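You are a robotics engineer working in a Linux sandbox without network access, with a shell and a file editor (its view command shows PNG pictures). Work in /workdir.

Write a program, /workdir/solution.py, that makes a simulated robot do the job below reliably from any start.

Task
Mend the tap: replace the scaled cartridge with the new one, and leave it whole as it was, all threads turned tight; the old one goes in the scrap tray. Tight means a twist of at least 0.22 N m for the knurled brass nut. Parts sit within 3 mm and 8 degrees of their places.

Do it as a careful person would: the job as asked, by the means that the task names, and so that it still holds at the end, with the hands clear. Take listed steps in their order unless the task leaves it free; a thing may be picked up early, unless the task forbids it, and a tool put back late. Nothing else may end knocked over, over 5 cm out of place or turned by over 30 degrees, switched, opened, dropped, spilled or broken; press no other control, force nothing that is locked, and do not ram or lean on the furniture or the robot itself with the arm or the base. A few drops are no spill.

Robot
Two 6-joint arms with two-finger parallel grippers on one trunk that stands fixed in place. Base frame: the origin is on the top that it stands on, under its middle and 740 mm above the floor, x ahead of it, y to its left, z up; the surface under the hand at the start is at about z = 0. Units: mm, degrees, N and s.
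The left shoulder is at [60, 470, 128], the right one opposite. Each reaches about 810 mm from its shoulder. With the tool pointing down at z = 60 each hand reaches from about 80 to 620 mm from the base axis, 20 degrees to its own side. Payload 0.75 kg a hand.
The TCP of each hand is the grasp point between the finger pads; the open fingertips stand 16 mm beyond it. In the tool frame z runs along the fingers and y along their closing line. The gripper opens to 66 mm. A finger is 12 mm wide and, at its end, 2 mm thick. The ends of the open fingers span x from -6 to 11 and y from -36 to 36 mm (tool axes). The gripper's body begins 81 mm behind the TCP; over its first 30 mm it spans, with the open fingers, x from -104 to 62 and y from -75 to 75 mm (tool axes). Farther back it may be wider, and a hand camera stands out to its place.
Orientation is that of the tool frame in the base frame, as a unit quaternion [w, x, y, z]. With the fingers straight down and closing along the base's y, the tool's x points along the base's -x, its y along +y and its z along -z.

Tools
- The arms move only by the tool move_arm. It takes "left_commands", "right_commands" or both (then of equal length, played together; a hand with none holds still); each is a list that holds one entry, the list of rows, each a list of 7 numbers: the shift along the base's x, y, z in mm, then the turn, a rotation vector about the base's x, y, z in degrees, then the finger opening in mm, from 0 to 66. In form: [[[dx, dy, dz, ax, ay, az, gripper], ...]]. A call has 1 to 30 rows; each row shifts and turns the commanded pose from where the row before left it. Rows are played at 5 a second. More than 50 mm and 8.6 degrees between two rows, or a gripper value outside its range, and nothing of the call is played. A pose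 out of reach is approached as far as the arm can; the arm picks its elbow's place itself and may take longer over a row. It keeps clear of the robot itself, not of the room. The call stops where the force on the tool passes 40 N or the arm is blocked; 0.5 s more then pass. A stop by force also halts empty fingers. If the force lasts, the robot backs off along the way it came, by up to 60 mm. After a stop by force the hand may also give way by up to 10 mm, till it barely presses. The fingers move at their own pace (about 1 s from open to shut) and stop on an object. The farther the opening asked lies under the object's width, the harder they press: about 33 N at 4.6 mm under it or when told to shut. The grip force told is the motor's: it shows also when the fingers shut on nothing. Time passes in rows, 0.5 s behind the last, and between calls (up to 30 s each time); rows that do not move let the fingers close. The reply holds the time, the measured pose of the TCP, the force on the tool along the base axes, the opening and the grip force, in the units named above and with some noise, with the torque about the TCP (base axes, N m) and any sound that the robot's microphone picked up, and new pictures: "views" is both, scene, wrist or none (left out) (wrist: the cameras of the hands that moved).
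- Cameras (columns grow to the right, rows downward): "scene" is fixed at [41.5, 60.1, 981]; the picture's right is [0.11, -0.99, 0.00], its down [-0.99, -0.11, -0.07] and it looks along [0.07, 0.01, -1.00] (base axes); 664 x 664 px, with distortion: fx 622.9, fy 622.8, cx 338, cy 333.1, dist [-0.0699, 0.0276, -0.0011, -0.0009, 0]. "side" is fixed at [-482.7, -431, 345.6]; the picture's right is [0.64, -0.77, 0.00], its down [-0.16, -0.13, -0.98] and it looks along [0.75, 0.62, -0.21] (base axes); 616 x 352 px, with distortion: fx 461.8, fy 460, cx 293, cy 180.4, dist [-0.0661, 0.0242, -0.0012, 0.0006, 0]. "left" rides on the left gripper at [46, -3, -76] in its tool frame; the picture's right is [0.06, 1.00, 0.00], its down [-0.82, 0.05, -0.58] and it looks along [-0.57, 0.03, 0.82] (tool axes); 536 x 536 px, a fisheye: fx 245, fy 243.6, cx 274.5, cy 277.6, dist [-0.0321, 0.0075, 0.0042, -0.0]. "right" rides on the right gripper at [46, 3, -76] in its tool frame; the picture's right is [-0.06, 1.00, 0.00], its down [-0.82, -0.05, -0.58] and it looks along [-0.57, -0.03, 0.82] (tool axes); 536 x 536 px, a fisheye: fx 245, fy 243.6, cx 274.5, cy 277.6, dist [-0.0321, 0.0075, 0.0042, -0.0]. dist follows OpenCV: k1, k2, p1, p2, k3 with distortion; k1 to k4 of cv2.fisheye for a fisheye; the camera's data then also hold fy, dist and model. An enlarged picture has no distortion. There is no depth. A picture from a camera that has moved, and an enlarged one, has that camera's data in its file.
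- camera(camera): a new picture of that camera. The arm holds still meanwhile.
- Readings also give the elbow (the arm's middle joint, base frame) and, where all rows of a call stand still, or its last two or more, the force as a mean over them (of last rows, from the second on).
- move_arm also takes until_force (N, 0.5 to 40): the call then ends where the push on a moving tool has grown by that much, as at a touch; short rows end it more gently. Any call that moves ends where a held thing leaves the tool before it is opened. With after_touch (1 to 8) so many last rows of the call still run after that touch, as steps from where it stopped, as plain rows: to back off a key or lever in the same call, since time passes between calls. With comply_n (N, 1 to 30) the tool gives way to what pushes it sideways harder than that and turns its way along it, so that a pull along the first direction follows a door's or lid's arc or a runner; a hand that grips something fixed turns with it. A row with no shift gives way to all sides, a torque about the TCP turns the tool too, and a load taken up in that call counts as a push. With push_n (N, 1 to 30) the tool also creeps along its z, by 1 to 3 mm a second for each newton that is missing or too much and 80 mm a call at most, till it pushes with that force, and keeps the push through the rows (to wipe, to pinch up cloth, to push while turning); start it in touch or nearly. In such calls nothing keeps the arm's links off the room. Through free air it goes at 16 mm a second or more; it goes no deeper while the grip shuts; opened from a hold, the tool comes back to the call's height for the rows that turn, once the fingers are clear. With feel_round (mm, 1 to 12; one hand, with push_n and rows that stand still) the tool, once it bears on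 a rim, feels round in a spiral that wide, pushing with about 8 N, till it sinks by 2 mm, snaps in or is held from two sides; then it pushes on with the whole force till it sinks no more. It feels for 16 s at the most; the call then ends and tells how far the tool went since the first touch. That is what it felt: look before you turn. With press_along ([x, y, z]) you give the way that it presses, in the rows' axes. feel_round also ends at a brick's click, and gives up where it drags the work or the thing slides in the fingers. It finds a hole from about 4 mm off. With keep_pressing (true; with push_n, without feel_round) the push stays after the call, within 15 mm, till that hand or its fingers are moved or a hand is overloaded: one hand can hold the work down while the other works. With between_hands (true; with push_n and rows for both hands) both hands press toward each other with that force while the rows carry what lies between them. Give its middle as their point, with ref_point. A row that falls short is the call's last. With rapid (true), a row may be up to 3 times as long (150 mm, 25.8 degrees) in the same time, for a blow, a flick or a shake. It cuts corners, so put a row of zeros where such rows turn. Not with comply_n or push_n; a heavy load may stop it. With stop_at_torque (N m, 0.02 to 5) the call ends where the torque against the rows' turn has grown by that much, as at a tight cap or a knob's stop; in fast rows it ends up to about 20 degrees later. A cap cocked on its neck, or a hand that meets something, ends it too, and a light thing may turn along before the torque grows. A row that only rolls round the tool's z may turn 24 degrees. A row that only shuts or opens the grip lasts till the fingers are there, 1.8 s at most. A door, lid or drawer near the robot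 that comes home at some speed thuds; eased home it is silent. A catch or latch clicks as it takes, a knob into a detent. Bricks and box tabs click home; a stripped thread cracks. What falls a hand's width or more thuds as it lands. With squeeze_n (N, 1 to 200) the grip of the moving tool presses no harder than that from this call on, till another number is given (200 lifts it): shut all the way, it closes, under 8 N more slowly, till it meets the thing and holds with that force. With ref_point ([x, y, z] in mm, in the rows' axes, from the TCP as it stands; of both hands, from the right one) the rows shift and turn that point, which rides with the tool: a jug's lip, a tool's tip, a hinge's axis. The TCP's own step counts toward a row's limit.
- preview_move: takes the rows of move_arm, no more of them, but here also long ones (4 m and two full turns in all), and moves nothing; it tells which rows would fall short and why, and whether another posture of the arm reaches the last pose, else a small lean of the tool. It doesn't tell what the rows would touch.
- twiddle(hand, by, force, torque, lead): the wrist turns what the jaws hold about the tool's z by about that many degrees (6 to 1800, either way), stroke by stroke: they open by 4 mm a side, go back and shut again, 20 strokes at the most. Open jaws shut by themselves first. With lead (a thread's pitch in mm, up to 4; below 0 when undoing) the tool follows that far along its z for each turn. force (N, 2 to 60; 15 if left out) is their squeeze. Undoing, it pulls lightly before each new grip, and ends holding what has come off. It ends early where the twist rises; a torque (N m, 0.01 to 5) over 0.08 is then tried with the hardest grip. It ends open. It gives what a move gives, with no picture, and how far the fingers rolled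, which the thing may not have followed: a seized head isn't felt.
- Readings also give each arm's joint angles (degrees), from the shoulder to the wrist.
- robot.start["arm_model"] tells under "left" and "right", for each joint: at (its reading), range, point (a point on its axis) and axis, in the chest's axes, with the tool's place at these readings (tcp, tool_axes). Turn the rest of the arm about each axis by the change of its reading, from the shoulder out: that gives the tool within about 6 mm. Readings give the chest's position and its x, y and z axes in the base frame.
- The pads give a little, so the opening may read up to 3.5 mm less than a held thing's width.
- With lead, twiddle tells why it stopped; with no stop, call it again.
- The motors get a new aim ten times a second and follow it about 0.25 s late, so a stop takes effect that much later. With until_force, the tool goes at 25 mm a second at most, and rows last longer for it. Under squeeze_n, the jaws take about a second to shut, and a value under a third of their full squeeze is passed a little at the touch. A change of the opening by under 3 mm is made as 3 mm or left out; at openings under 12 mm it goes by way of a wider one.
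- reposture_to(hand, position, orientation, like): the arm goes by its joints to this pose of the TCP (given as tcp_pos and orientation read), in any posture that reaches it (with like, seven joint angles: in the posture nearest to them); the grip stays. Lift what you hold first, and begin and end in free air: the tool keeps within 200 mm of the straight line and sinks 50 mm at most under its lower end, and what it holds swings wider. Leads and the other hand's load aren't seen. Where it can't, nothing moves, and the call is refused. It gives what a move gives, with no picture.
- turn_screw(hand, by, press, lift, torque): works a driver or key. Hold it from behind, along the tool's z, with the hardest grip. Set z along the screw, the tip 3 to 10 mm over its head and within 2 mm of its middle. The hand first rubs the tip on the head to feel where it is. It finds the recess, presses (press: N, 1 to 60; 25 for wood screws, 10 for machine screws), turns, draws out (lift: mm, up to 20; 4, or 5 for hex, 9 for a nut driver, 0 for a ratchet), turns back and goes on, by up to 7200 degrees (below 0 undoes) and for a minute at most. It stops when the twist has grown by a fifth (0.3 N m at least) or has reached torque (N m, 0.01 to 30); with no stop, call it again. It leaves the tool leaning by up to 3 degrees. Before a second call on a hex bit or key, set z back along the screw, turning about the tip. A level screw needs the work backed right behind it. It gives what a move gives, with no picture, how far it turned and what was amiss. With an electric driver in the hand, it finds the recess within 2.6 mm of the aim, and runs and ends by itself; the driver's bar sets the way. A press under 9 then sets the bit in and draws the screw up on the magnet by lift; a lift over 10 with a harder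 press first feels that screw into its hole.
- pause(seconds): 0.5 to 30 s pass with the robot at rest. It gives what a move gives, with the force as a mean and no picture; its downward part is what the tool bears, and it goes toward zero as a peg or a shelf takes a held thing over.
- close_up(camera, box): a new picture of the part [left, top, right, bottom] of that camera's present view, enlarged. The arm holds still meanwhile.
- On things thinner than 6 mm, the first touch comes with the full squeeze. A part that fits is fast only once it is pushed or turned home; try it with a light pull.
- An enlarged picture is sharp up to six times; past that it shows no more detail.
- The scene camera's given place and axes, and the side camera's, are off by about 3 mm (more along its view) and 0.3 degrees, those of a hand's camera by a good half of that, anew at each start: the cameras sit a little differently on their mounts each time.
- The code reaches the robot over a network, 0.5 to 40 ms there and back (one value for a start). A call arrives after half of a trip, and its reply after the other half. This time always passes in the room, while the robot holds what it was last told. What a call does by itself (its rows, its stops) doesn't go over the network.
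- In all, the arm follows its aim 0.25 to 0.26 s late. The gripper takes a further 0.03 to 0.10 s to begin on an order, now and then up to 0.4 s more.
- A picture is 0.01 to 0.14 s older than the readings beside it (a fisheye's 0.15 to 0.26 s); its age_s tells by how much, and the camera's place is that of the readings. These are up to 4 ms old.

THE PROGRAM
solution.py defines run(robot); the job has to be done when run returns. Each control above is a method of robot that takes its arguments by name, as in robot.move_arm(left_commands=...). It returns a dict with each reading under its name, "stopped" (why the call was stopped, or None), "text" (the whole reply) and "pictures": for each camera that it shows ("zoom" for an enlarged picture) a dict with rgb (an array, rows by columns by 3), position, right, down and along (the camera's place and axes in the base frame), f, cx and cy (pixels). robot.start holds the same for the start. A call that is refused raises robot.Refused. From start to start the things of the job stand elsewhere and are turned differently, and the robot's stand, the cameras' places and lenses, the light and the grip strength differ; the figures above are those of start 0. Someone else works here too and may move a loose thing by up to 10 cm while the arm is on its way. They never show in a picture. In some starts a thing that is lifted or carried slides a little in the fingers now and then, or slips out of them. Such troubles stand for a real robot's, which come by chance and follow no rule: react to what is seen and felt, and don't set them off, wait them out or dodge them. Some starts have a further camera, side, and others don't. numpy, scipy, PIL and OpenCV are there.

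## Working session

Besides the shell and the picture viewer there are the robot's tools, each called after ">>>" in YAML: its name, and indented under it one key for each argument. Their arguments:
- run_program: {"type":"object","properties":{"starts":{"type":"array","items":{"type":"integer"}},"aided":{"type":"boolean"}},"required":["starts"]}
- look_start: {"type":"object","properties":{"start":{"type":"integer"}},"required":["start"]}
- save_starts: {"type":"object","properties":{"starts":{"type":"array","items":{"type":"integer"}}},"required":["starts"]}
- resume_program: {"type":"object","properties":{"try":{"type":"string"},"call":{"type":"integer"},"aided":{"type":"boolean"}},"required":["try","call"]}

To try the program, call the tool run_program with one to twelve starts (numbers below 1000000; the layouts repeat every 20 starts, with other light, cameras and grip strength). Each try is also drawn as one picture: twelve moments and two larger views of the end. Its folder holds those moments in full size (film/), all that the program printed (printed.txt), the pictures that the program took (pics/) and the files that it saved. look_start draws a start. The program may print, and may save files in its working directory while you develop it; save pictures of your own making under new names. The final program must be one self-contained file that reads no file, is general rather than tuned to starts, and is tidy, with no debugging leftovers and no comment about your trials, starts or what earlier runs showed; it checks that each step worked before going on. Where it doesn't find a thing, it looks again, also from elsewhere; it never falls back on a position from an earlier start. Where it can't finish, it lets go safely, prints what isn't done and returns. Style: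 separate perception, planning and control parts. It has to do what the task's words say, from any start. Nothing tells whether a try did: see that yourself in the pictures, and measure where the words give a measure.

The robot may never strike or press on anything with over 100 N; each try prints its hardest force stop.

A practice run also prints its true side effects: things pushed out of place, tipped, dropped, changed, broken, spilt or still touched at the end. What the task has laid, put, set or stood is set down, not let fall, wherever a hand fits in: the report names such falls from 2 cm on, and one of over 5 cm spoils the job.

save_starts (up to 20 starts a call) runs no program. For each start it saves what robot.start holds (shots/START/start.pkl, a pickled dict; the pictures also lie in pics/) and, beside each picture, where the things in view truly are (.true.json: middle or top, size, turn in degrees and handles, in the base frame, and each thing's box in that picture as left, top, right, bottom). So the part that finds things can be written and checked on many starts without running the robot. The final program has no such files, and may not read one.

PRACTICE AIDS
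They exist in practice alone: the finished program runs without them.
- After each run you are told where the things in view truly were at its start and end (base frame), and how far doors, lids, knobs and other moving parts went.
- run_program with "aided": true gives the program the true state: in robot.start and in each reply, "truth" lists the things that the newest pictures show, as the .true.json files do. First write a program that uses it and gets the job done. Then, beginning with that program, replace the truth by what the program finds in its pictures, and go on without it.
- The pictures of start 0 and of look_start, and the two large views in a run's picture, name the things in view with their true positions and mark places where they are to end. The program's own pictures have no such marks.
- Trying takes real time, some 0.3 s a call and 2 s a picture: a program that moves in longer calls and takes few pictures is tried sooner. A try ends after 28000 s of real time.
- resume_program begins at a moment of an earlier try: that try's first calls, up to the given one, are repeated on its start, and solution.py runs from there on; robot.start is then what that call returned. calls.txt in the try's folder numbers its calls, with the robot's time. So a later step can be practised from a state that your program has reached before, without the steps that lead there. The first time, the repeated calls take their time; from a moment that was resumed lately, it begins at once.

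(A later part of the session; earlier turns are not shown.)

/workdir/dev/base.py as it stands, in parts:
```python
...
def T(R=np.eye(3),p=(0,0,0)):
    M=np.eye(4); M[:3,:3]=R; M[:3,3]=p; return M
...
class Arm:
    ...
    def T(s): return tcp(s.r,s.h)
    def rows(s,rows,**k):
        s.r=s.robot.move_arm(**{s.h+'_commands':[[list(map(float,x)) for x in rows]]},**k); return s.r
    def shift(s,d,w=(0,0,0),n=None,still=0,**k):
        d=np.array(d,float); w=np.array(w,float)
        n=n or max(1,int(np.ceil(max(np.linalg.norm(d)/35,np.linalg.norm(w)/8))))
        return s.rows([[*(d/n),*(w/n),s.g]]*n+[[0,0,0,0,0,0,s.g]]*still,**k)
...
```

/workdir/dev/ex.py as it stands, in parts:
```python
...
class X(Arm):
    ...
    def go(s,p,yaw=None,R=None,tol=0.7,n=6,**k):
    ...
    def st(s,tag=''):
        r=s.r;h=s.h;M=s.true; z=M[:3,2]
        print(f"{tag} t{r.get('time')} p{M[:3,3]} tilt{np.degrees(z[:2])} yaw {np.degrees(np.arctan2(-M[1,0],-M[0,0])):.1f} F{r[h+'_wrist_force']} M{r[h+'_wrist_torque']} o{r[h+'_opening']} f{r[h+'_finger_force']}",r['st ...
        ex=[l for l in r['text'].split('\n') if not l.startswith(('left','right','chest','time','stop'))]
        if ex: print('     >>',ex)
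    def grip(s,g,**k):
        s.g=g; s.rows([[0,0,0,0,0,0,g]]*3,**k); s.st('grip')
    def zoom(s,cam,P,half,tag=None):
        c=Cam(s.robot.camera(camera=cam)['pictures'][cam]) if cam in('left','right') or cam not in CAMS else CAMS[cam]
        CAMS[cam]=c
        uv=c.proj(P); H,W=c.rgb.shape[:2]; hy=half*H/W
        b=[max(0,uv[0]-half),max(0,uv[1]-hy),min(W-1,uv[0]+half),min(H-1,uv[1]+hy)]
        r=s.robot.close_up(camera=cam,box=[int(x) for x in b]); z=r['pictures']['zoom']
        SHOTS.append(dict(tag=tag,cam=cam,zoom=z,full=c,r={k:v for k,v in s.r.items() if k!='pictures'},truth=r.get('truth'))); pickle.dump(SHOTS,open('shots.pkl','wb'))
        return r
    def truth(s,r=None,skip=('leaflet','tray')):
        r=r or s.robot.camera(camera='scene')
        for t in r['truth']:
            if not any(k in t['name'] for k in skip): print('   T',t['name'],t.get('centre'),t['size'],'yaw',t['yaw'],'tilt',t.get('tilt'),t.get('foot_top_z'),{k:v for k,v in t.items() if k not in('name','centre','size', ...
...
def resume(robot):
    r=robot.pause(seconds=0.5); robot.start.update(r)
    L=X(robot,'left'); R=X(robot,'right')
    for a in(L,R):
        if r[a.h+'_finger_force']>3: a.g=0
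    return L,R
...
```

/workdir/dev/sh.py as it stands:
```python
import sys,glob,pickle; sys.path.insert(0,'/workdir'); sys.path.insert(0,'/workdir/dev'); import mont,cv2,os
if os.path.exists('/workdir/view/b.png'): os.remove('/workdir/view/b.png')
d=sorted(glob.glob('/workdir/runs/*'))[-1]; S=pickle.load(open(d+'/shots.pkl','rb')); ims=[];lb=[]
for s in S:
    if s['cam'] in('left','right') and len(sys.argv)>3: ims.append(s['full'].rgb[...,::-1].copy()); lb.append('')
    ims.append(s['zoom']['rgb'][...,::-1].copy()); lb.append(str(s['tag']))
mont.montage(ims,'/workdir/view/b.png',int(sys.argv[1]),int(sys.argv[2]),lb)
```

```bash
cd /workdir; grep -n "609.3\|605.6" runs/012_start4/calls.txt; cat runs/008_start4/printed.txt | head -70; cat runs/009_start4/printed.txt | tail -60; cat runs/010_start4/printed.txt | tail -40; cat runs/011_start4/printed.txt | tail -40
```

```text
280:280 605.6 s move_arm
281:281 609.3 s move_arm
282:282 609.3 s camera
go(0) t78.1 p[112.1  69.4 215.6] tilt[ 0.54 -0.42] yaw 85.4 F[1.7, -6.5, 1.5] M[0.07, 0.04, -0.03] o51.8 f26.5 
go(2) t81.7 p[109.1  71.1  50.9] tilt[0.01 0.35] yaw 85.0 F[-0.8, 4.0, -0.2] M[-0.06, -0.05, 0.02] o51.8 f27.3 
touch t84.3 p[109.4  66.5  41.2] tilt[-0.04 -0.62] yaw 84.9 F[-0.6, 0.2, 1.8] M[-0.04, -0.06, -0.01] o51.8 f26.3 stopped in row 10 (left hand): the force on the tool changed by as much as was asked; the commanded pose now lies on the row's line, as far along as the tool got
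     >> ["stopped in row 10 (left hand): the force on the tool changed by as much as was asked; the commanded pose now lies on the row's line, as far along as the tool got"]
grip t85.6 p[109.3  66.6  41.2] tilt[-0.04 -0.62] yaw 84.9 F[-0.8, -0.8, -0.1] M[0.0, -0.06, 0.02] o65.9 f0.1 
go(0) t87.9 p[110.4  66.6 172.1] tilt[-0.01 -0.14] yaw 84.9 F[-0.5, 0.7, -3.0] M[-0.07, 0.02, -0.03] o65.9 f0.0 
go(0) t89.4 p[219.1  51.3 167.1] tilt[ 0.  -1.2] yaw 85.3 F[-2.4, 5.4, -1.7] M[-0.01, -0.04, 0.04] o65.9 f0.2 
go(5) t95.1 p[220.9  50.5 128.5] tilt[0.09 0.26] yaw 84.9 F[-0.4, 1.4, 0.5] M[-0.04, 0.02, 0.01] o65.9 f0.0 
go(5) t102.8 p[220.8  50.6 128.3] tilt[-0.12  0.29] yaw -0.1 F[1.4, -3.9, -0.1] M[-0.05, -0.01, -0.05] o65.9 f0.0 
go(5) t108.4 p[221.2  48.5  95.7] tilt[-0.25 -0.28] yaw 0.1 F[-1.2, 1.6, 0.8] M[0.08, 0.02, 0.03] o65.9 f0.1 
grip t110.0 p[221.3  49.9  95.6] tilt[-0.24  0.18] yaw 0.0 F[-1.0, 4.9, 1.3] M[-0.27, 0.16, -0.02] o45.4 f26.8 
turn t111.0 p[221.3  49.9  95.6] tilt[-0.1   0.16] yaw 7.4 F[-0.1, 4.1, 4.4] M[-0.16, 0.15, -0.19] o45.4 f26.7 
turn t111.9 p[221.3  50.   95.5] tilt[-0.19  0.  ] yaw 15.4 F[1.1, 0.8, 7.0] M[0.59, 0.2, -0.12] o45.4 f27.2 
turn t112.8 p[221.3  50.   95.6] tilt[-0.18 -0.02] yaw 23.5 F[0.6, 0.0, 5.8] M[0.64, 0.2, -0.08] o45.4 f26.9 
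turn t113.7 p[221.3  50.1  95.4] tilt[ 0.02 -0.34] yaw 31.5 F[-0.5, -1.1, 6.3] M[0.58, 0.38, -0.08] o45.4 f27.0 
turn t114.6 p[221.2  50.2  95.3] tilt[ 0.14 -0.67] yaw 39.9 F[0.6, -0.8, 6.1] M[0.62, 0.41, -0.06] o45.4 f26.9 
turn t115.5 p[221.2  50.2  95.3] tilt[ 0.17 -0.65] yaw 47.6 F[-1.6, 3.3, 3.4] M[0.03, 0.16, -0.05] o45.4 f26.6 
turn t116.5 p[221.2  50.3  95.3] tilt[ 0.44 -0.63] yaw 56.1 F[0.3, -0.2, 5.4] M[0.39, 0.6, -0.08] o45.4 f26.6 
turn t117.4 p[221.1  50.3  95.2] tilt[ 0.58 -1.04] yaw 63.8 F[1.1, 0.2, 6.5] M[0.44, 0.59, -0.08] o45.4 f26.6 
   T cartridge [280.0, -47.0, 43.0] [35.0, 38.0, 86.0] yaw -145.0 tilt 0 [0.0, 86.0] 
   T red clamp ring [221.0, 50.0, 94.0] [34.0, 34.0, 8.0] yaw -180.0 tilt 0 [90.0, 98.0] 
   T knurled brass nut [221.0, 50.0, 88.0] [46.0, 46.0, 32.0] yaw -116.0 tilt 0 [72.0, 104.0] 
   T chrome dome cover [108.0, 68.0, 29.0] [52.0, 52.0, 58.0] yaw 180.0 tilt 0 [0.0, 58.0] 
   T chrome tap lever [109.0, 182.0, 18.0] [40.0, 104.0, 37.0] yaw 174.0 tilt 0 [0.0, 37.0] 
   T scaled cartridge [221.0, 49.0, 91.0] [35.0, 38.0, 86.0] yaw -180.0 tilt 0 [48.0, 134.0] 
twiddle t167.9 p[222.4  53.   94.6] tilt[ 0.71 -1.47] yaw 62.1 F[0.2, -0.8, 0.4] M[0.05, 0.0, 0.02] o66.1 f0.0 
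     >> ['fingers rolled: -360.0', 'strokes: 3']
   T cartridge [280.0, -47.0, 43.0] [35.0, 38.0, 86.0] yaw -145.0 tilt 0 [0.0, 86.0] 
   T red clamp ring [221.0, 50.0, 94.0] [34.0, 34.0, 8.0] yaw -180.0 tilt 0 [90.0, 98.0] 
   T knurled brass nut [221.0, 50.0, 89.0] [46.0, 46.0, 32.0] yaw -118.0 tilt 0 [73.0, 105.0] 
   T chrome dome cover [108.0, 68.0, 29.0] [52.0, 52.0, 58.0] yaw 180.0 tilt 0 [0.0, 58.0] 
   T chrome tap lever [109.0, 182.0, 18.0] [40.0, 104.0, 37.0] yaw 174.0 tilt 0 [0.0, 37.0] 
   T scaled cartridge [221.0, 49.0, 91.0] [35.0, 38.0, 86.0] yaw -180.0 tilt 0 [48.0, 134.0] 
go(2) t171.8 p[221.9  49.7  97.3] tilt[0.11 0.04] yaw 61.9 F[-2.7, 4.8, 0.4] M[-0.04, -0.02, -0.01] o66.1 f0.2 
twiddle t206.1 p[220.1  48.4  98.2] tilt[-0.15  0.29] yaw 61.0 F[-0.7, 1.7, 0.2] M[0.0, -0.05, 0.01] o66.1 f0.0 
     >> ['fingers rolled: -360.0', 'strokes: 3']
   T knurled brass nut [221.0, 50.0, 91.0] [46.0, 46.0, 32.0] yaw -119.0 tilt 0 [75.0, 107.0] 
go(2) t208.9 p[220.6  49.4  95.4] tilt[-0.06  0.07] yaw 62.2 F[1.4, -6.7, -0.3] M[0.06, -0.02, 0.02] o66.1 f0.1 
twiddle t265.2 p[208.   57.6  86.3] tilt[-2.97  3.71] yaw 105.4 F[0.3, 0.3, -0.4] M[0.1, 0.1, 0.04] o65.9 f0.2 the force on the tool passed its limit at 43 N (the readings are from after the stop); the commanded pose is now the measured one
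     >> ['stops so far: 1, the hardest at 43 N', 'stopped: the force on the tool passed its limit at 43 N (the readings are from after the stop); the commanded pose is now the measured one', 'fingers rolled: -201.0', 'strokes: 3']
   T knurled brass nut [221.0, 50.0, 92.0] [46.0, 46.0, 32.0] yaw 105.0 tilt 0 [76.0, 108.0] 
go(2) t269.0 p[221.1  48.4 101.4] tilt[ 0.01 -0.02] yaw 61.8 F[2.2, -2.8, -1.0] M[0.05, -0.04, 0.0] o65.9 f0.2 
     >> ['stops so far: 1, the hardest at 43 N']
twiddle t338.9 p[221.5  48.4  92. ] tilt[-0.22 -1.53] yaw 106.9 F[0.0, -0.2, 0.3] M[0.05, -0.02, -0.05] o65.5 f0.1 
     >> ['stops so far: 1, the hardest at 43 N', 'fingers rolled: -202.0', 'strokes: 4']
   T knurled brass nut [221.0, 50.0, 92.0] [46.0, 46.0, 32.0] yaw -61.0 tilt 0 [76.0, 108.0] 
go(2) t342.6 p[219.3  47.4 102.1] tilt[-0.23 -0.29] yaw 61.6 F[-0.9, 0.4, 1.1] M[0.05, 0.0, 0.06] o65.5 f0.0 
     >> ['stops so far: 1, the hardest at 43 N']
twiddle t412.4 p[221.1  50.2 100. ] tilt[-0.78  0.36] yaw 67.8 F[-0.5, -1.8, -0.1] M[0.06, 0.05, 0.05] o65.9 f0.0 
     >> ['stops so far: 1, the hardest at 43 N', 'fingers rolled: -273.0', 'strokes: 4']
   T knurled brass nut [221.0, 50.0, 92.0] [46.0, 46.0, 32.0] yaw -147.0 tilt 0 [76.0, 108.0] 
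go(2) t415.2 p[221.4  50.7 101.1] tilt[-0.32  0.32] yaw 61.8 F[2.3, -3.6, -1.3] M[-0.02, -0.03, 0.05] o65.9 f0.0 
     >> ['stops so far: 1, the hardest at 43 N']
twiddle t487.2 p[222.5  52.5  96.8] tilt[ 0.22 -0.8 ] yaw 60.1 F[1.3, -1.6, 1.0] M[0.05, 0.0, 0.05] o65.5 f0.2 
     >> ['stops so far: 1, the hardest at 43 N', 'fingers rolled: -360.0', 'strokes: 4']
   T knurled brass nut [221.0, 50.0, 92.0] [46.0, 46.0, 32.0] yaw -149.0 tilt 0 [76.0, 108.0] 
go(2) t490.0 p[221.   50.  105.1] tilt[-0.05  0.08] yaw 62.1 F[-2.2, 4.8, 0.2] M[0.04, -0.03, -0.05] o65.5 f0.1 
     >> ['stops so far: 1, the hardest at 43 N']
twiddle t526.0 p[221.3  50.4 107.1] tilt[0.05 0.15] yaw 61.4 F[-0.9, 0.4, 0.3] M[0.07, 0.04, 0.0] o66.1 f0.0 
     >> ['stops so far: 1, the hardest at 43 N', 'fingers rolled: -360.0', 'strokes: 3']
   T knurled brass nut [221.0, 50.0, 92.0] [46.0, 46.0, 32.0] yaw -149.0 tilt 0 [76.0, 108.0] 
up t527.5 p[221.5  51.2 114.4] tilt[-0.09  0.86] yaw 61.4 F[0.2, -1.4, -2.5] M[-0.02, -0.03, -0.02] o45.5 f27.0 
     >> ['stops so far: 1, the hardest at 43 N']
up t528.4 p[221.1  52.6 126.1] tilt[-0.43  1.45] yaw 61.3 F[0.1, 0.3, -3.3] M[-0.03, -0.07, -0.02] o45.5 f26.9 
     >> ['stops so far: 1, the hardest at 43 N']
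up t529.3 p[221.5  51.4 140.4] tilt[-0.43  1.45] yaw 61.3 F[0.3, 0.2, -3.9] M[-0.03, 0.0, 0.0] o45.5 f27.5 
     >> ['stops so far: 1, the hardest at 43 N']
up t530.2 p[221.9  50.7 155.4] tilt[-0.43  1.45] yaw 61.3 F[0.3, -0.4, -2.9] M[-0.05, -0.02, -0.04] o45.5 f27.1 
     >> ['stops so far: 1, the hardest at 43 N']
   T cartridge [280.0, -47.0, 43.0] [35.0, 38.0, 86.0] yaw -145.0 tilt 0 [0.0, 86.0] 
   T red clamp ring [221.0, 51.0, 94.0] [34.0, 34.0, 8.0] yaw -176.0 tilt 0 [90.0, 98.0] 
   T knurled brass nut [221.0, 49.0, 138.0] [46.0, 46.0, 32.0] yaw -149.0 tilt 2 [121.0, 155.0] 
   T chrome dome cover [108.0, 68.0, 29.0] [52.0, 52.0, 58.0] yaw 180.0 tilt 0 [0.0, 58.0] 
   T chrome tap lever [109.0, 182.0, 18.0] [40.0, 104.0, 37.0] yaw 174.0 tilt 0 [0.0, 37.0] 
   T scaled cartridge [221.0, 49.0, 91.0] [35.0, 38.0, 86.0] yaw -177.0 tilt 0 [48.0, 134.0] 
go(0) t533.8 p[308.8 107.5 201.9] tilt[-0.04 -0.81] yaw 60.1 F[4.5, -6.4, 0.9] M[0.05, 0.02, 0.07] o45.5 f26.6 
go(2) t537.5 p[308.5 111.6  41.5] tilt[-0.18  0.16] yaw 59.8 F[-2.6, 4.3, -0.7] M[-0.06, -0.03, -0.01] o45.5 f26.8 
touch t539.7 p[310.7 109.1  33.6] tilt[ 0.04 -0.24] yaw 59.9 F[-0.3, 0.7, -0.7] M[-0.07, 0.02, 0.07] o45.5 f26.9 stopped in row 9 (left hand): the force on the tool changed by as much as was asked; the commanded pose now lies on the row's line, as far along as the tool got
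grip t541.1 p[310.5 109.6  33.6] tilt[ 0.08 -0.09] yaw 59.9 F[0.3, -0.5, -0.1] M[-0.05, 0.0, 0.09] o59.6 f0.0 
go(0) t543.4 p[313.2 109.5 169.8] tilt[-0.09  0.21] yaw 60.2 F[0.2, 0.5, -2.5] M[-0.04, -0.04, -0.05] o65.5 f0.0 
go(0) t544.9 p[220.7  49.8 169. ] tilt[ 1.55 -1.2 ] yaw 84.7 F[-2.5, 5.4, -2.2] M[-0.04, -0.03, -0.05] o65.5 f0.1 
go(3) t547.8 p[220.5  49.8 129.4] tilt[0.08 0.1 ] yaw 85.1 F[0.6, -2.4, 2.0] M[0.02, 0.06, 0.04] o65.5 f0.1 
go(5) t553.5 p[220.8  50.6 105.6] tilt[-0.24  0.27] yaw 85.5 F[-0.8, 0.5, -0.7] M[-0.03, -0.07, 0.05] o65.5 f0.0 
go(5) t559.0 p[222.   49.4 108.4] tilt[ 0.23 -0.23] yaw 84.9 F[1.4, -3.3, -0.8] M[0.0, -0.03, -0.02] o44.6 f0.1 
grip t560.5 p[221.1  49.6 108.6] tilt[-0.01 -0.14] yaw 85.0 F[0.3, -1.0, 0.4] M[-0.04, 0.02, -0.06] o33.7 f26.6 
up t561.5 p[220.4  50.4 111.4] tilt[-0.24  0.12] yaw 85.0 F[-0.1, 0.1, -2.5] M[-0.05, -0.02, -0.07] o33.7 f26.6 
up t562.4 p[220.4  50.5 114.6] tilt[-0.31  0.37] yaw 85.0 F[0.2, -0.1, -2.1] M[-0.05, 0.01, -0.06] o33.7 f26.7 
up t563.4 p[220.7  49.8 121.1] tilt[-0.23  0.28] yaw 85.0 F[0.7, -1.1, -2.6] M[-0.08, -0.02, -0.04] o33.7 f26.9 
up t564.3 p[220.6  50.1 124.8] tilt[-0.31  0.37] yaw 85.0 F[0.5, -1.4, -3.2] M[-0.05, 0.01, -0.04] o33.7 f27.2 
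up t565.2 p[220.9  49.1 130.2] tilt[-0.31  0.37] yaw 85.0 F[0.7, -0.7, -2.5] M[-0.04, -0.03, -0.05] o33.7 f26.5 
up t566.1 p[220.7  49.5 134.8] tilt[-0.31  0.37] yaw 85.0 F[0.9, -0.2, -2.1] M[-0.06, -0.02, -0.05] o33.7 f27.4 
   T cartridge [280.0, -47.0, 43.0] [35.0, 38.0, 86.0] yaw -145.0 tilt 0 [0.0, 86.0] 
   T red clamp ring [221.0, 49.0, 156.0] [34.0, 34.0, 8.0] yaw -176.0 tilt 1 [152.0, 161.0] 
   T knurled brass nut [310.0, 110.0, 16.0] [46.0, 46.0, 32.0] yaw -151.0 tilt 0 [0.0, 32.0] 
   T scaled cartridge [221.0, 49.0, 91.0] [35.0, 38.0, 86.0] yaw -177.0 tilt 0 [48.0, 134.0] 
go(0) t569.5 p[140.8 -20.6 181. ] tilt[ 0.59 -0.98] yaw 85.0 F[0.0, 8.5, -2.9] M[-0.03, 0.02, -0.05] o33.7 f27.2 
go(2) t573.1 p[137.7 -17.9  25. ] tilt[-0.12  0.84] yaw 85.0 F[-1.3, 6.8, -1.0] M[-0.02, -0.08, 0.04] o33.5 f27.0 
touch t575.2 p[139.  -20.6  19.2] tilt[0.25 0.26] yaw 84.8 F[-0.6, 1.8, -0.5] M[-0.03, 0.01, -0.02] o33.5 f26.6 stopped in row 8 (left hand): the force on the tool changed by as much as was asked; the commanded pose now lies on the row's line, as far along as the tool got
grip t576.5 p[137.9 -20.8  19.2] tilt[-0.08  0.11] yaw 85.0 F[-0.4, 1.0, -0.5] M[0.01, -0.06, 0.0] o49.5 f0.1 
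go(0) t579.0 p[140.9 -27.1 171.3] tilt[ 0.23 -0.23] yaw 84.9 F[0.4, 0.2, -1.9] M[-0.05, 0.01, -0.04] o65.5 f0.1 
go(1) t581.5 p[221.9  49.7 166.1] tilt[-0.04 -0.62] yaw 85.1 F[1.8, -3.3, 1.1] M[-0.04, 0.02, 0.0] o65.5 f0.1 
go(5) t587.3 p[220.9  49.4 126.4] tilt[0.11 0.09] yaw 90.1 F[0.0, 2.0, -1.4] M[0.03, 0.05, 0.01] o29.5 f0.1 
grip t588.9 p[220.9  49.3 126.5] tilt[0.11 0.09] yaw 90.1 F[-1.8, 3.7, -1.1] M[-0.01, -0.01, 0.04] o8.1 f27.0 
up t589.9 p[220.9  49.7 127.8] tilt[0.11 0.26] yaw 89.9 F[-1.6, 3.4, -0.9] M[-0.09, -0.07, 0.04] o8.1 f26.7 
up t590.8 p[220.6  49.7 131.1] tilt[0.03 0.34] yaw 89.9 F[-1.0, 2.1, -3.1] M[-0.1, -0.04, 0.07] o7.9 f27.0 
up t591.7 p[220.9  49.7 134.6] tilt[-0.05  0.59] yaw 89.9 F[-0.7, 1.6, -3.3] M[-0.1, -0.03, 0.06] o7.9 f27.0 
up t592.6 p[220.6  49.5 138.7] tilt[-0.13  0.67] yaw 89.9 F[0.4, 0.0, -3.3] M[-0.1, -0.08, -0.05] o7.9 f26.5 
up t593.6 p[220.7  49.7 141.7] tilt[-0.21  0.75] yaw 89.9 F[-0.4, 1.6, -3.2] M[-0.13, -0.05, -0.04] o7.9 f26.6 
up t594.5 p[220.8  49.3 147.3] tilt[-0.28  1.  ] yaw 89.9 F[-1.2, 1.4, -2.3] M[-0.04, -0.06, -0.01] o7.9 f26.8 
up t595.4 p[221.   48.8 152. ] tilt[-0.28  1.  ] yaw 89.9 F[0.2, 1.5, -2.6] M[-0.06, 0.0, -0.03] o7.9 f26.7 
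up t596.3 p[220.9  48.7 156.6] tilt[-0.2   1.08] yaw 89.8 F[0.0, 0.5, -3.4] M[-0.07, -0.01, -0.02] o7.9 f26.9 
   T cartridge [280.0, -47.0, 43.0] [35.0, 38.0, 86.0] yaw -145.0 tilt 0 [0.0, 86.0] 
   T red clamp ring [137.0, -19.0, 4.0] [34.0, 34.0, 8.0] yaw -177.0 tilt 0 [0.0, 8.0] 
   T knurled brass nut [310.0, 110.0, 16.0] [46.0, 46.0, 32.0] yaw -151.0 tilt 0 [0.0, 32.0] 
   T scaled cartridge [221.0, 47.0, 136.0] [35.0, 38.0, 86.0] yaw 179.0 tilt 1 [93.0, 179.0] 
```

```bash
cd /workdir; cat > solution.py <<'EOF'
import sys; sys.path.insert(0,'/workdir/dev')
from ex import *
def run(robot):
    L,R=resume(robot); x,y=221,50
    sk=('leaflet','tray')
    L.grip(30); L.shift([0,0,50]); L.g=66
    L.truth(skip=sk)
    # ring
    L.go([137,-19,170],85,n=1); L.g=50; L.go([137,-19,45],85,n=3); L.go([137,-19,19.5],85,n=4)
    L.grip(0); L.shift([0,0,150]); L.go([x,y,165],85,n=5)
    L.zoom('left',L.T[:3,3]+[0,0,-20],90,'ring above')
    L.truth(skip=sk+('chrome','nut'))
    L.go([x,y,140],85,n=4); L.truth(skip=sk+('chrome','nut'))
    L.shift([0,0,-40],n=16,until_force=6); L.st('ring down')
    L.truth(skip=sk+('chrome','nut'))
    L.grip(50); L.shift([0,0,65]); L.g=66
    L.zoom('left',[x+3,y+6,95],90,'ring on')
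    L.truth(skip=sk+('chrome','nut'))
    # nut
    L.go([310,110,170],60,n=1); L.go([310,110,70],60,n=2); L.go([310,110,27],60,n=4); L.grip(0); L.shift([0,0,150]); L.go([x,y,175],85,n=5)
    L.zoom('left',L.T[:3,3]+[0,0,-20],110,'nut above')
    L.truth(skip=sk+('chrome',))
    L.go([x,y,145],85,n=4); L.truth(skip=sk+('chrome',))
    L.shift([0,0,-50],n=20,until_force=6); L.st('nut down')
    L.truth(skip=sk+('chrome',))
    L.zoom('side',[x,y,95],40,'nut down')
EOF
```

```text
(no output)
```

>>> resume_program:
  try: "runs/012_start4"
  call: 281
  aided: true

```text
start 4: the program ran to its end; ended at 660 s after 57 calls; force stops 0; side effects: tap nut is still touched; picture: runs/013_start4/film.png
truly, at the start (base frame, mm): cartridge middle [280.0, -47.0, 43.0], turned -145.0 degrees; chrome dome cover middle [221.0, 50.0, 87.0], turned -180.0 degrees; chrome tap lever middle [221.0, 82.0, 135.0], turned -180.0 degrees; scrap tray top [211.0, -273.0, 4.0], turned -92.0 degrees; tap leaflet middle [439.0, 258.0, 133.0], turned -83.0 degrees; scrap tray middle [211.0, -273.0, 15.0], turned -92.0 degrees
truly, at the end (base frame, mm): cartridge middle [280.0, -47.0, 43.0], turned -145.0 degrees; red clamp ring middle [221.0, 51.0, 94.0], turned -177.0 degrees; knurled brass nut middle [221.0, 45.0, 114.0], turned -125.0 degrees; chrome dome cover middle [108.0, 68.0, 29.0], turned 180.0 degrees; chrome tap lever middle [109.0, 182.0, 18.0], turned 174.0 degrees; scaled cartridge middle [221.0, 49.0, 91.0], turned -180.0 degrees; scrap tray top [211.0, -273.0, 4.0], turned -92.0 degrees; tap leaflet middle [439.0, 258.0, 133.0], turned -83.0 degrees; scrap tray middle [211.0, -273.0, 15.0], turned -92.0 degrees
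 48.0, 91.0] [35.0, 38.0, 86.0] yaw -180.0 tilt 0 [48.0, 134.0] 
grip t636.1 p[219.9  53.5 109. ] tilt[-0.2   0.93] yaw 85.1 F[-2.6, 3.7, -0.5] M[-0.02, 0.0, 0.07] o49.7 f0.0 
   T cartridge [280.0, -47.0, 43.0] [35.0, 38.0, 86.0] yaw -145.0 tilt 0 [0.0, 86.0] 
   T red clamp ring [220.0, 51.0, 94.0] [34.0, 34.0, 8.0] yaw -177.0 tilt 0 [90.0, 98.0] 
   T scaled cartridge [221.0, 49.0, 91.0] [35.0, 38.0, 86.0] yaw -180.0 tilt 0 [48.0, 134.0] 
go(0) t638.6 p[310.9 108.2 173.5] tilt[-0.69 -0.14] yaw 60.7 F[1.3, -2.0, -1.0] M[-0.03, -0.04, 0.05] o65.7 f0.0 
go(1) t640.9 p[311.5 111.1  72.4] tilt[ 0.41 -0.43] yaw 59.6 F[0.0, -0.1, 0.8] M[0.0, 0.05, -0.03] o65.7 f0.0 
go(3) t644.8 p[308.  112.2  25.1] tilt[-0.31  0.61] yaw 60.1 F[-2.1, 4.0, 1.3] M[-0.02, -0.01, -0.02] o65.7 f0.0 
grip t646.3 p[308.2 112.   25. ] tilt[-0.41  0.55] yaw 60.2 F[0.1, 2.0, 1.9] M[-0.07, 0.04, 0.06] o45.2 f26.7 
go(4) t653.1 p[220.7  49.2 176.8] tilt[ 0.06 -0.22] yaw 84.8 F[-0.7, 0.8, -0.1] M[-0.03, 0.01, 0.04] o45.2 f26.7 
   T cartridge [280.0, -47.0, 43.0] [35.0, 38.0, 86.0] yaw -145.0 tilt 0 [0.0, 86.0] 
   T red clamp ring [220.0, 51.0, 94.0] [34.0, 34.0, 8.0] yaw -177.0 tilt 0 [90.0, 98.0] 
   T knurled brass nut [220.0, 45.0, 167.0] [46.0, 46.0, 32.0] yaw -125.0 tilt 1 [150.0, 184.0] 
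   T scaled cartridge [221.0, 49.0, 91.0] [35.0, 38.0, 86.0] yaw -180.0 tilt 0 [48.0, 134.0] 
go(3) t656.9 p[221.1  50.6 144.3] tilt[-0.07  0.27] yaw 85.1 F[-3.0, 4.4, -1.9] M[0.01, -0.06, 0.05] o45.2 f26.1 
   T cartridge [280.0, -47.0, 43.0] [35.0, 38.0, 86.0] yaw -145.0 tilt 0 [0.0, 86.0] 
   T red clamp ring [220.0, 51.0, 94.0] [34.0, 34.0, 8.0] yaw -177.0 tilt 0 [90.0, 98.0] 
   T knurled brass nut [221.0, 47.0, 134.0] [46.0, 46.0, 32.0] yaw -125.0 tilt 1 [118.0, 151.0] 
   T scaled cartridge [221.0, 49.0, 91.0] [35.0, 38.0, 86.0] yaw -180.0 tilt 0 [48.0, 134.0] 
nut down t660.0 p[221.7  48.6 124.2] tilt[-0.09 -0.06] yaw 85.2 F[-1.6, 2.9, -1.6] M[0.04, 0.0, 0.01] o45.2 f26.5 stopped in row 13 (left hand): the force on the tool changed by as much as was asked; the commanded pose now lies on the row's line, as far along as the tool got
   T cartridge [280.0, -47.0, 43.0] [35.0, 38.0, 86.0] yaw -145.0 tilt 0 [0.0, 86.0] 
   T red clamp ring [221.0, 51.0, 94.0] [34.0, 34.0, 8.0] yaw -177.0 tilt 0 [90.0, 98.0] 
   T knurled brass nut [221.0, 45.0, 114.0] [46.0, 46.0, 32.0] yaw -125.0 tilt 1 [98.0, 131.0] 
   T scaled cartridge [221.0, 49.0, 91.0] [35.0, 38.0, 86.0] yaw -180.0 tilt 0 [48.0, 134.0]
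```

```bash
cd /workdir; cat runs/013_start4/printed.txt | head -50; python dev/sh.py 4 480 1
```

```text
grip t611.8 p[227.8  51.2 126.3] tilt[ 0.66 -1.14] yaw 91.0 F[2.2, 1.6, 3.7] M[-0.15, 0.03, 0.0] o29.7 f0.1 
   T cartridge [280.0, -47.0, 43.0] [35.0, 38.0, 86.0] yaw -145.0 tilt 0 [0.0, 86.0] 
   T red clamp ring [137.0, -19.0, 4.0] [34.0, 34.0, 8.0] yaw -177.0 tilt 0 [0.0, 8.0] 
   T knurled brass nut [310.0, 110.0, 16.0] [46.0, 46.0, 32.0] yaw -151.0 tilt 0 [0.0, 32.0] 
   T chrome dome cover [108.0, 68.0, 29.0] [52.0, 52.0, 58.0] yaw 180.0 tilt 0 [0.0, 58.0] 
   T chrome tap lever [109.0, 182.0, 18.0] [40.0, 104.0, 37.0] yaw 174.0 tilt 0 [0.0, 37.0] 
   T scaled cartridge [221.0, 49.0, 91.0] [35.0, 38.0, 86.0] yaw 180.0 tilt 0 [48.0, 134.0] 
go(0) t614.3 p[136.7 -18.5 176.4] tilt[ 0.52 -0.74] yaw 85.1 F[-1.6, 7.5, -3.2] M[-0.02, -0.05, -0.06] o66.1 f0.1 
go(2) t617.7 p[135.3 -18.5  43.8] tilt[0.01 0.19] yaw 84.7 F[-0.7, 1.5, 0.2] M[-0.07, -0.05, 0.06] o50.0 f0.0 
go(2) t619.7 p[137.2 -18.6  19.2] tilt[-0.1  -0.21] yaw 85.1 F[-0.5, 0.6, 0.7] M[-0.05, -0.04, 0.01] o50.0 f0.1 
grip t621.3 p[139.3 -17.3  19.1] tilt[-0.08  0.11] yaw 85.1 F[-1.1, 3.9, 1.9] M[-0.11, -0.09, 0.04] o33.7 f27.1 
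go(4) t628.0 p[220.8  51.4 167.2] tilt[-0.    0.03] yaw 84.8 F[-0.6, -2.2, -0.1] M[0.02, 0.03, 0.07] o33.7 f27.0 
   T cartridge [280.0, -47.0, 43.0] [35.0, 38.0, 86.0] yaw -145.0 tilt 0 [0.0, 86.0] 
   T red clamp ring [221.0, 49.0, 153.0] [34.0, 34.0, 8.0] yaw -177.0 tilt 1 [149.0, 157.0] 
   T scaled cartridge [221.0, 49.0, 91.0] [35.0, 38.0, 86.0] yaw 180.0 tilt 0 [48.0, 134.0] 
go(3) t630.9 p[221.1  50.5 139.7] tilt[ 0.07 -0.06] yaw 85.0 F[-0.6, 0.6, 0.5] M[0.07, 0.0, -0.07] o33.7 f27.2 
   T cartridge [280.0, -47.0, 43.0] [35.0, 38.0, 86.0] yaw -145.0 tilt 0 [0.0, 86.0] 
   T red clamp ring [221.0, 49.0, 125.0] [34.0, 34.0, 8.0] yaw -177.0 tilt 1 [121.0, 130.0] 
   T scaled cartridge [221.0, 49.0, 91.0] [35.0, 38.0, 86.0] yaw 180.0 tilt 0 [48.0, 134.0] 
ring down t634.6 p[220.8  51.3 108.6] tilt[0.09 0.26] yaw 85.2 F[-1.4, 1.9, -0.2] M[-0.1, -0.02, 0.06] o33.7 f26.8 stopped in row 16 (left hand): the force on the tool changed by as much as was asked; the commanded pose now lies on the row's line, as far along as the tool got
   T cartridge [280.0, -47.0, 43.0] [35.0, 38.0, 86.0] yaw -145.0 tilt 0 [0.0, 86.0] 
   T red clamp ring [221.0, 50.0, 94.0] [34.0, 34.0, 8.0] yaw -177.0 tilt 1 [90.0, 99.0] 
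   T scaled cartridge [221.0, 48.0, 91.0] [35.0, 38.0, 86.0] yaw -180.0 tilt 0 [48.0, 134.0] 
grip t636.1 p[219.9  53.5 109. ] tilt[-0.2   0.93] yaw 85.1 F[-2.6, 3.7, -0.5] M[-0.02, 0.0, 0.07] o49.7 f0.0 
   T cartridge [280.0, -47.0, 43.0] [35.0, 38.0, 86.0] yaw -145.0 tilt 0 [0.0, 86.0] 
   T red clamp ring [220.0, 51.0, 94.0] [34.0, 34.0, 8.0] yaw -177.0 tilt 0 [90.0, 98.0] 
   T scaled cartridge [221.0, 49.0, 91.0] [35.0, 38.0, 86.0] yaw -180.0 tilt 0 [48.0, 134.0] 
go(0) t638.6 p[310.9 108.2 173.5] tilt[-0.69 -0.14] yaw 60.7 F[1.3, -2.0, -1.0] M[-0.03, -0.04, 0.05] o65.7 f0.0 
go(1) t640.9 p[311.5 111.1  72.4] tilt[ 0.41 -0.43] yaw 59.6 F[0.0, -0.1, 0.8] M[0.0, 0.05, -0.03] o65.7 f0.0 
go(3) t644.8 p[308.  112.2  25.1] tilt[-0.31  0.61] yaw 60.1 F[-2.1, 4.0, 1.3] M[-0.02, -0.01, -0.02] o65.7 f0.0 
grip t646.3 p[308.2 112.   25. ] tilt[-0.41  0.55] yaw 60.2 F[0.1, 2.0, 1.9] M[-0.07, 0.04, 0.06] o45.2 f26.7 
go(4) t653.1 p[220.7  49.2 176.8] tilt[ 0.06 -0.22] yaw 84.8 F[-0.7, 0.8, -0.1] M[-0.03, 0.01, 0.04] o45.2 f26.7 
   T cartridge [280.0, -47.0, 43.0] [35.0, 38.0, 86.0] yaw -145.0 tilt 0 [0.0, 86.0] 
   T red clamp ring [220.0, 51.0, 94.0] [34.0, 34.0, 8.0] yaw -177.0 tilt 0 [90.0, 98.0] 
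   T knurled brass nut [220.0, 45.0, 167.0] [46.0, 46.0, 32.0] yaw -125.0 tilt 1 [150.0, 184.0] 
   T scaled cartridge [221.0, 49.0, 91.0] [35.0, 38.0, 86.0] yaw -180.0 tilt 0 [48.0, 134.0] 
go(3) t656.9 p[221.1  50.6 144.3] tilt[-0.07  0.27] yaw 85.1 F[-3.0, 4.4, -1.9] M[0.01, -0.06, 0.05] o45.2 f26.1 
   T cartridge [280.0, -47.0, 43.0] [35.0, 38.0, 86.0] yaw -145.0 tilt 0 [0.0, 86.0] 
   T red clamp ring [220.0, 51.0, 94.0] [34.0, 34.0, 8.0] yaw -177.0 tilt 0 [90.0, 98.0] 
   T knurled brass nut [221.0, 47.0, 134.0] [46.0, 46.0, 32.0] yaw -125.0 tilt 1 [118.0, 151.0] 
   T scaled cartridge [221.0, 49.0, 91.0] [35.0, 38.0, 86.0] yaw -180.0 tilt 0 [48.0, 134.0] 
nut down t660.0 p[221.7  48.6 124.2] tilt[-0.09 -0.06] yaw 85.2 F[-1.6, 2.9, -1.6] M[0.04, 0.0, 0.01] o45.2 f26.5 stopped in row 13 (left hand): the force on the tool changed by as much as was asked; the commanded pose now lies on the row's line, as far along as the tool got
   T cartridge [280.0, -47.0, 43.0] [35.0, 38.0, 86.0] yaw -145.0 tilt 0 [0.0, 86.0] 
   T red clamp ring [221.0, 51.0, 94.0] [34.0, 34.0, 8.0] yaw -177.0 tilt 0 [90.0, 98.0] 
   T knurled brass nut [221.0, 45.0, 114.0] [46.0, 46.0, 32.0] yaw -125.0 tilt 1 [98.0, 131.0] 
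   T scaled cartridge [221.0, 49.0, 91.0] [35.0, 38.0, 86.0] yaw -180.0 tilt 0 [48.0, 134.0] 
```

View /workdir/view/b.png

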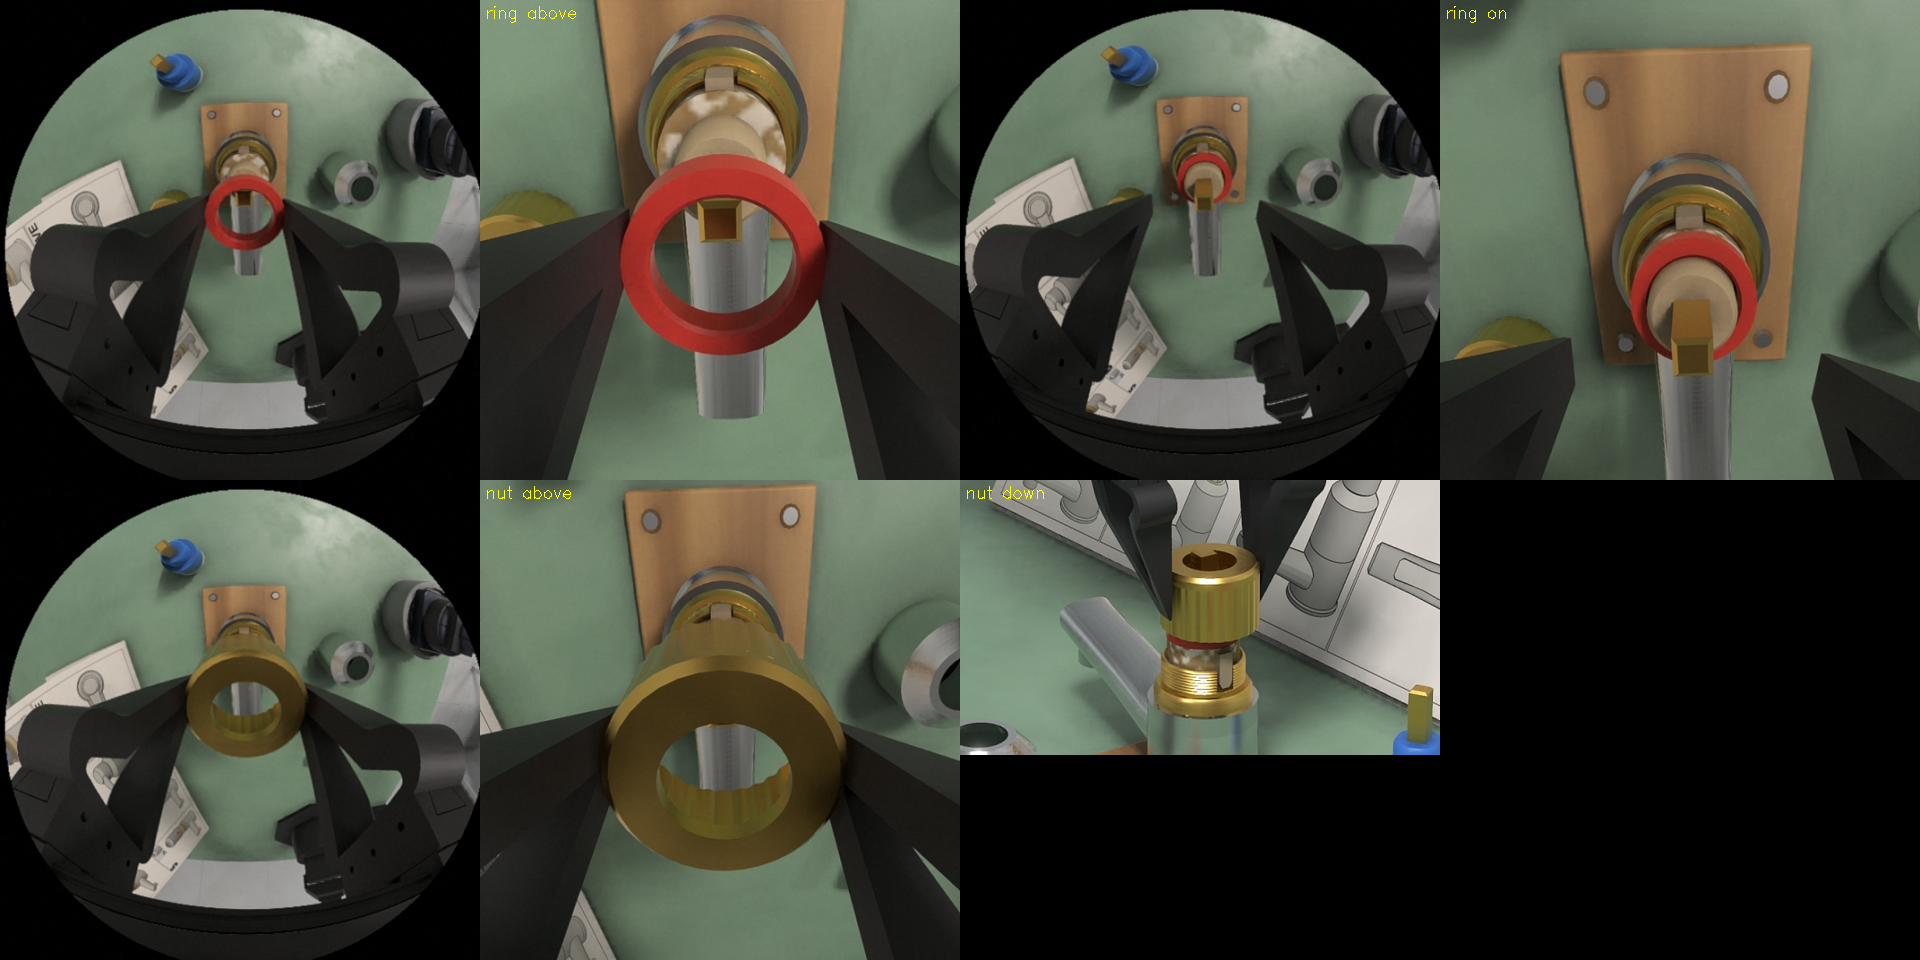

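```bash
cd /workdir; tail -5 runs/013_start4/calls.txt; cat > solution.py <<'EOF'
import sys; sys.path.insert(0,'/workdir/dev')
from ex import *
def run(robot):
    L,R=resume(robot); x,y=221,50
    sk=('leaflet','tray','chrome')
    L.rows([[0,0,0,0,0,0,0]]*3,push_n=8,feel_round=6); L.st('feel'); print(L.r['text'])
    L.truth(skip=sk)
    L.rows([[0,0,0,0,0,0,0]]*3,push_n=8,feel_round=4); L.st('feel'); print(L.r['text'])
    L.truth(skip=sk)
    L.zoom('side',[x,y,95],40,'nut down')
EOF
```

```text
334 656.9 s camera
335 660.0 s move_arm
336 660.0 s camera
337 660.0 s camera
338 660.1 s close_up
```

>>> resume_program:
  try: "runs/013_start4"
  call: 335
  aided: true

```text
start 4: the program ran to its end; ended at 688 s after 7 calls; force stops 0; side effects: tap nut is still touched; picture: runs/014_start4/film.png
truly, at the start (base frame, mm): cartridge middle [280.0, -47.0, 43.0], turned -145.0 degrees; chrome dome cover middle [221.0, 50.0, 87.0], turned -180.0 degrees; chrome tap lever middle [221.0, 82.0, 135.0], turned -180.0 degrees; scrap tray top [211.0, -273.0, 4.0], turned -92.0 degrees; tap leaflet middle [439.0, 258.0, 133.0], turned -83.0 degrees; scrap tray middle [211.0, -273.0, 15.0], turned -92.0 degrees
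truly, at the end (base frame, mm): cartridge middle [280.0, -47.0, 43.0], turned -145.0 degrees; red clamp ring middle [221.0, 49.0, 94.0], turned -175.0 degrees; knurled brass nut middle [221.0, 47.0, 96.0], turned -126.0 degrees; chrome dome cover middle [108.0, 68.0, 29.0], turned 180.0 degrees; chrome tap lever middle [109.0, 182.0, 18.0], turned 174.0 degrees; scaled cartridge middle [221.0, 47.0, 91.0], turned 180.0 degrees; scrap tray top [211.0, -273.0, 4.0], turned -92.0 degrees; tap leaflet middle [439.0, 258.0, 133.0], turned -83.0 degrees; scrap tray middle [211.0, -273.0, 15.0], turned -92.0 degrees
.0]
left joints allow a turn about the tool's z of: [320.0, -20.0]
the left tool went since the first touch: [-4.2, 6.7, -16.6]
chest position: [0.1, -0.1, 127.9]
chest axes: [[1.0, 0.0, 0.0], [0.0, 1.0, 0.0], [0.0, 0.0, 1.0]]
stops so far: 1, the hardest at 43 N
stopped in row 3 (left hand): it sank and bears again, or is held from two sides; the commanded pose is now the measured one
   T cartridge [280.0, -47.0, 43.0] [35.0, 38.0, 86.0] yaw -145.0 tilt 0 [0.0, 86.0] 
   T red clamp ring [221.0, 50.0, 94.0] [34.0, 34.0, 8.0] yaw -174.0 tilt 1 [90.0, 98.0] 
   T knurled brass nut [217.0, 49.0, 98.0] [46.0, 46.0, 32.0] yaw -126.0 tilt 1 [81.0, 114.0] 
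   T scaled cartridge [221.0, 49.0, 91.0] [35.0, 38.0, 86.0] yaw -179.0 tilt 1 [48.0, 134.0] 
feel t688.0 p[221.3  50.3 108.6] tilt[ 0.57 -1.3 ] yaw 84.8 F[-0.3, 0.0, 2.6] M[-0.06, 0.03, 0.06] o45.2 f26.6 stopped in row 3 (left hand): it sank and bears again, or is held from two sides; the commanded pose is now the measured one
     >> ['the left tool went since the first touch: [2.8, -1.1, -1.6]']
time: 688.0
left_tcp_pos: [224.6, 56.9, 109.0]
left_orientation: [-0.01, -0.685, 0.728, 0.008]
left_wrist_force: [-0.3, 0.0, 2.6]
left_mean force: [-0.44, 2.74, 8.66]
left_wrist_torque: [-0.06, 0.03, 0.06]
left_opening: 45.2
left_finger_force: 26.6
left_joint angles: [67.7, 19.7, 0.0, 86.1, 1.4, 74.6, 153.7]
left_elbow: [120.0, 324.8, 390.2]
right_tcp_pos: [260.6, -344.1, 300.5]
right_orientation: [-0.004, -0.004, 1.0, -0.003]
right_wrist_force: [-0.5, -0.9, -0.8]
right_mean force: [0.04, -0.05, 0.0]
right_wrist_torque: [-0.03, 0.03, -0.02]
right_opening: 66.1
right_finger_force: 0.0
right_joint angles: [32.1, -21.1, 0.0, 97.4, -0.1, 104.4, 31.7]
right_elbow: [16.0, -498.1, 429.0]
left joints allow a turn about the tool's z of: [320.0, -20.0]
the left tool went since the first touch: [2.8, -1.1, -1.6]
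chest position: [0.1, -0.1, 127.9]
chest axes: [[1.0, 0.0, 0.0], [0.0, 1.0, 0.0], [0.0, 0.0, 1.0]]
stops so far: 1, the hardest at 43 N
stopped in row 3 (left hand): it sank and bears again, or is held from two sides; the commanded pose is now the measured one
   T cartridge [280.0, -47.0, 43.0] [35.0, 38.0, 86.0] yaw -145.0 tilt 0 [0.0, 86.0] 
   T red clamp ring [221.0, 49.0, 94.0] [34.0, 34.0, 8.0] yaw -175.0 tilt 2 [90.0, 99.0] 
   T knurled brass nut [221.0, 47.0, 96.0] [46.0, 46.0, 32.0] yaw -126.0 tilt 1 [80.0, 113.0] 
   T scaled cartridge [221.0, 47.0, 91.0] [35.0, 38.0, 86.0] yaw 180.0 tilt 2 [48.0, 135.0]
```

```bash
cd /workdir; ls runs/005_start4; head -120 runs/005_start4/printed.txt; cat dev/t4.py dev/t5.py
```

```text
calls.txt
data.pkl
film
film.png
pics
printed.txt
solution.py
from base import *
import glob
np.set_printoptions(precision=2,suppress=True,linewidth=170)
D=pickle.load(open(sorted(glob.glob('../runs/*/data.pkl'))[-1],'rb')); K=Kin(D['start'],'left')
im=np.full((700,1500,3),255,np.uint8); prev=None; X=[[] for _ in range(6)]
for d in D['log']:
    r=d['r']; qr=np.array(r['left_joint angles'])[K.IDX]; q=K.ik(tcp(r,'left'),qr); qc=K.ik(d['cmd'],qr); J=K.fk(q)[1]
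    tau=np.degrees(J[:3]).T@r['left_wrist_force']/1000+J[3:].T@r['left_wrist_torque']
    if d['tag']=='home': q0=qc; print(q-qr)
    if d['tag'][0]=='j':
        j=d['tag'][1]; p=(int(250+500*(j%3)+(qc-q0)[j]*120),int(175+350*(j//3)-(q-q0)[j]*70)); cv2.circle(im,p,2,(0,0,255),-1)
        if prev and prev[0]==j: cv2.line(im,prev[1],p,(255,0,0))
        prev=(j,p); X[j].append(((qc-q)[j],tau[j]))
    else: print(d['tag'],qc-q,tcp(r,'left')[:3,3]-d['cmd'][:3,3],tau)
for j in range(6):
    x=np.array(X[j]); c=np.polyfit(x[:,0],x[:,1],1); print(j,'lag range',x[:,0].min().round(2),x[:,0].max().round(2),'Nm/deg,off',c,np.std(x[:,1]-np.polyval(c,x[:,0])))
    cx,cy=250+500*(j%3),175+350*(j//3); cv2.line(im,(cx-200,cy+117),(cx+200,cy-117),(150,150,150))
cv2.imwrite('../view/b.png',im)
from base import *
import glob
np.set_printoptions(precision=2,suppress=True,linewidth=170)
D=pickle.load(open('../runs/005_start4/data.pkl','rb')); K=Kin(D['start'],'left')
for d in D['log']:
    r=d['r']; qr=np.array(r['left_joint angles'])[K.IDX]; q=K.ik(tcp(r,'left'),qr); qc=K.ik(d['cmd'],qr); J=K.fk(q)[1]
    if d['tag']=='home': q0=q
    if d['tag'][0]=='j' and d['tag'][1] in(1,2): print(d['tag'][1],round(d['tag'][2],1),q-q0,np.round(qr-q0,1),tcp(r,'left')[:3,3]-d['cmd'][:3,3],r['left_wrist_force'],r['time'])
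```

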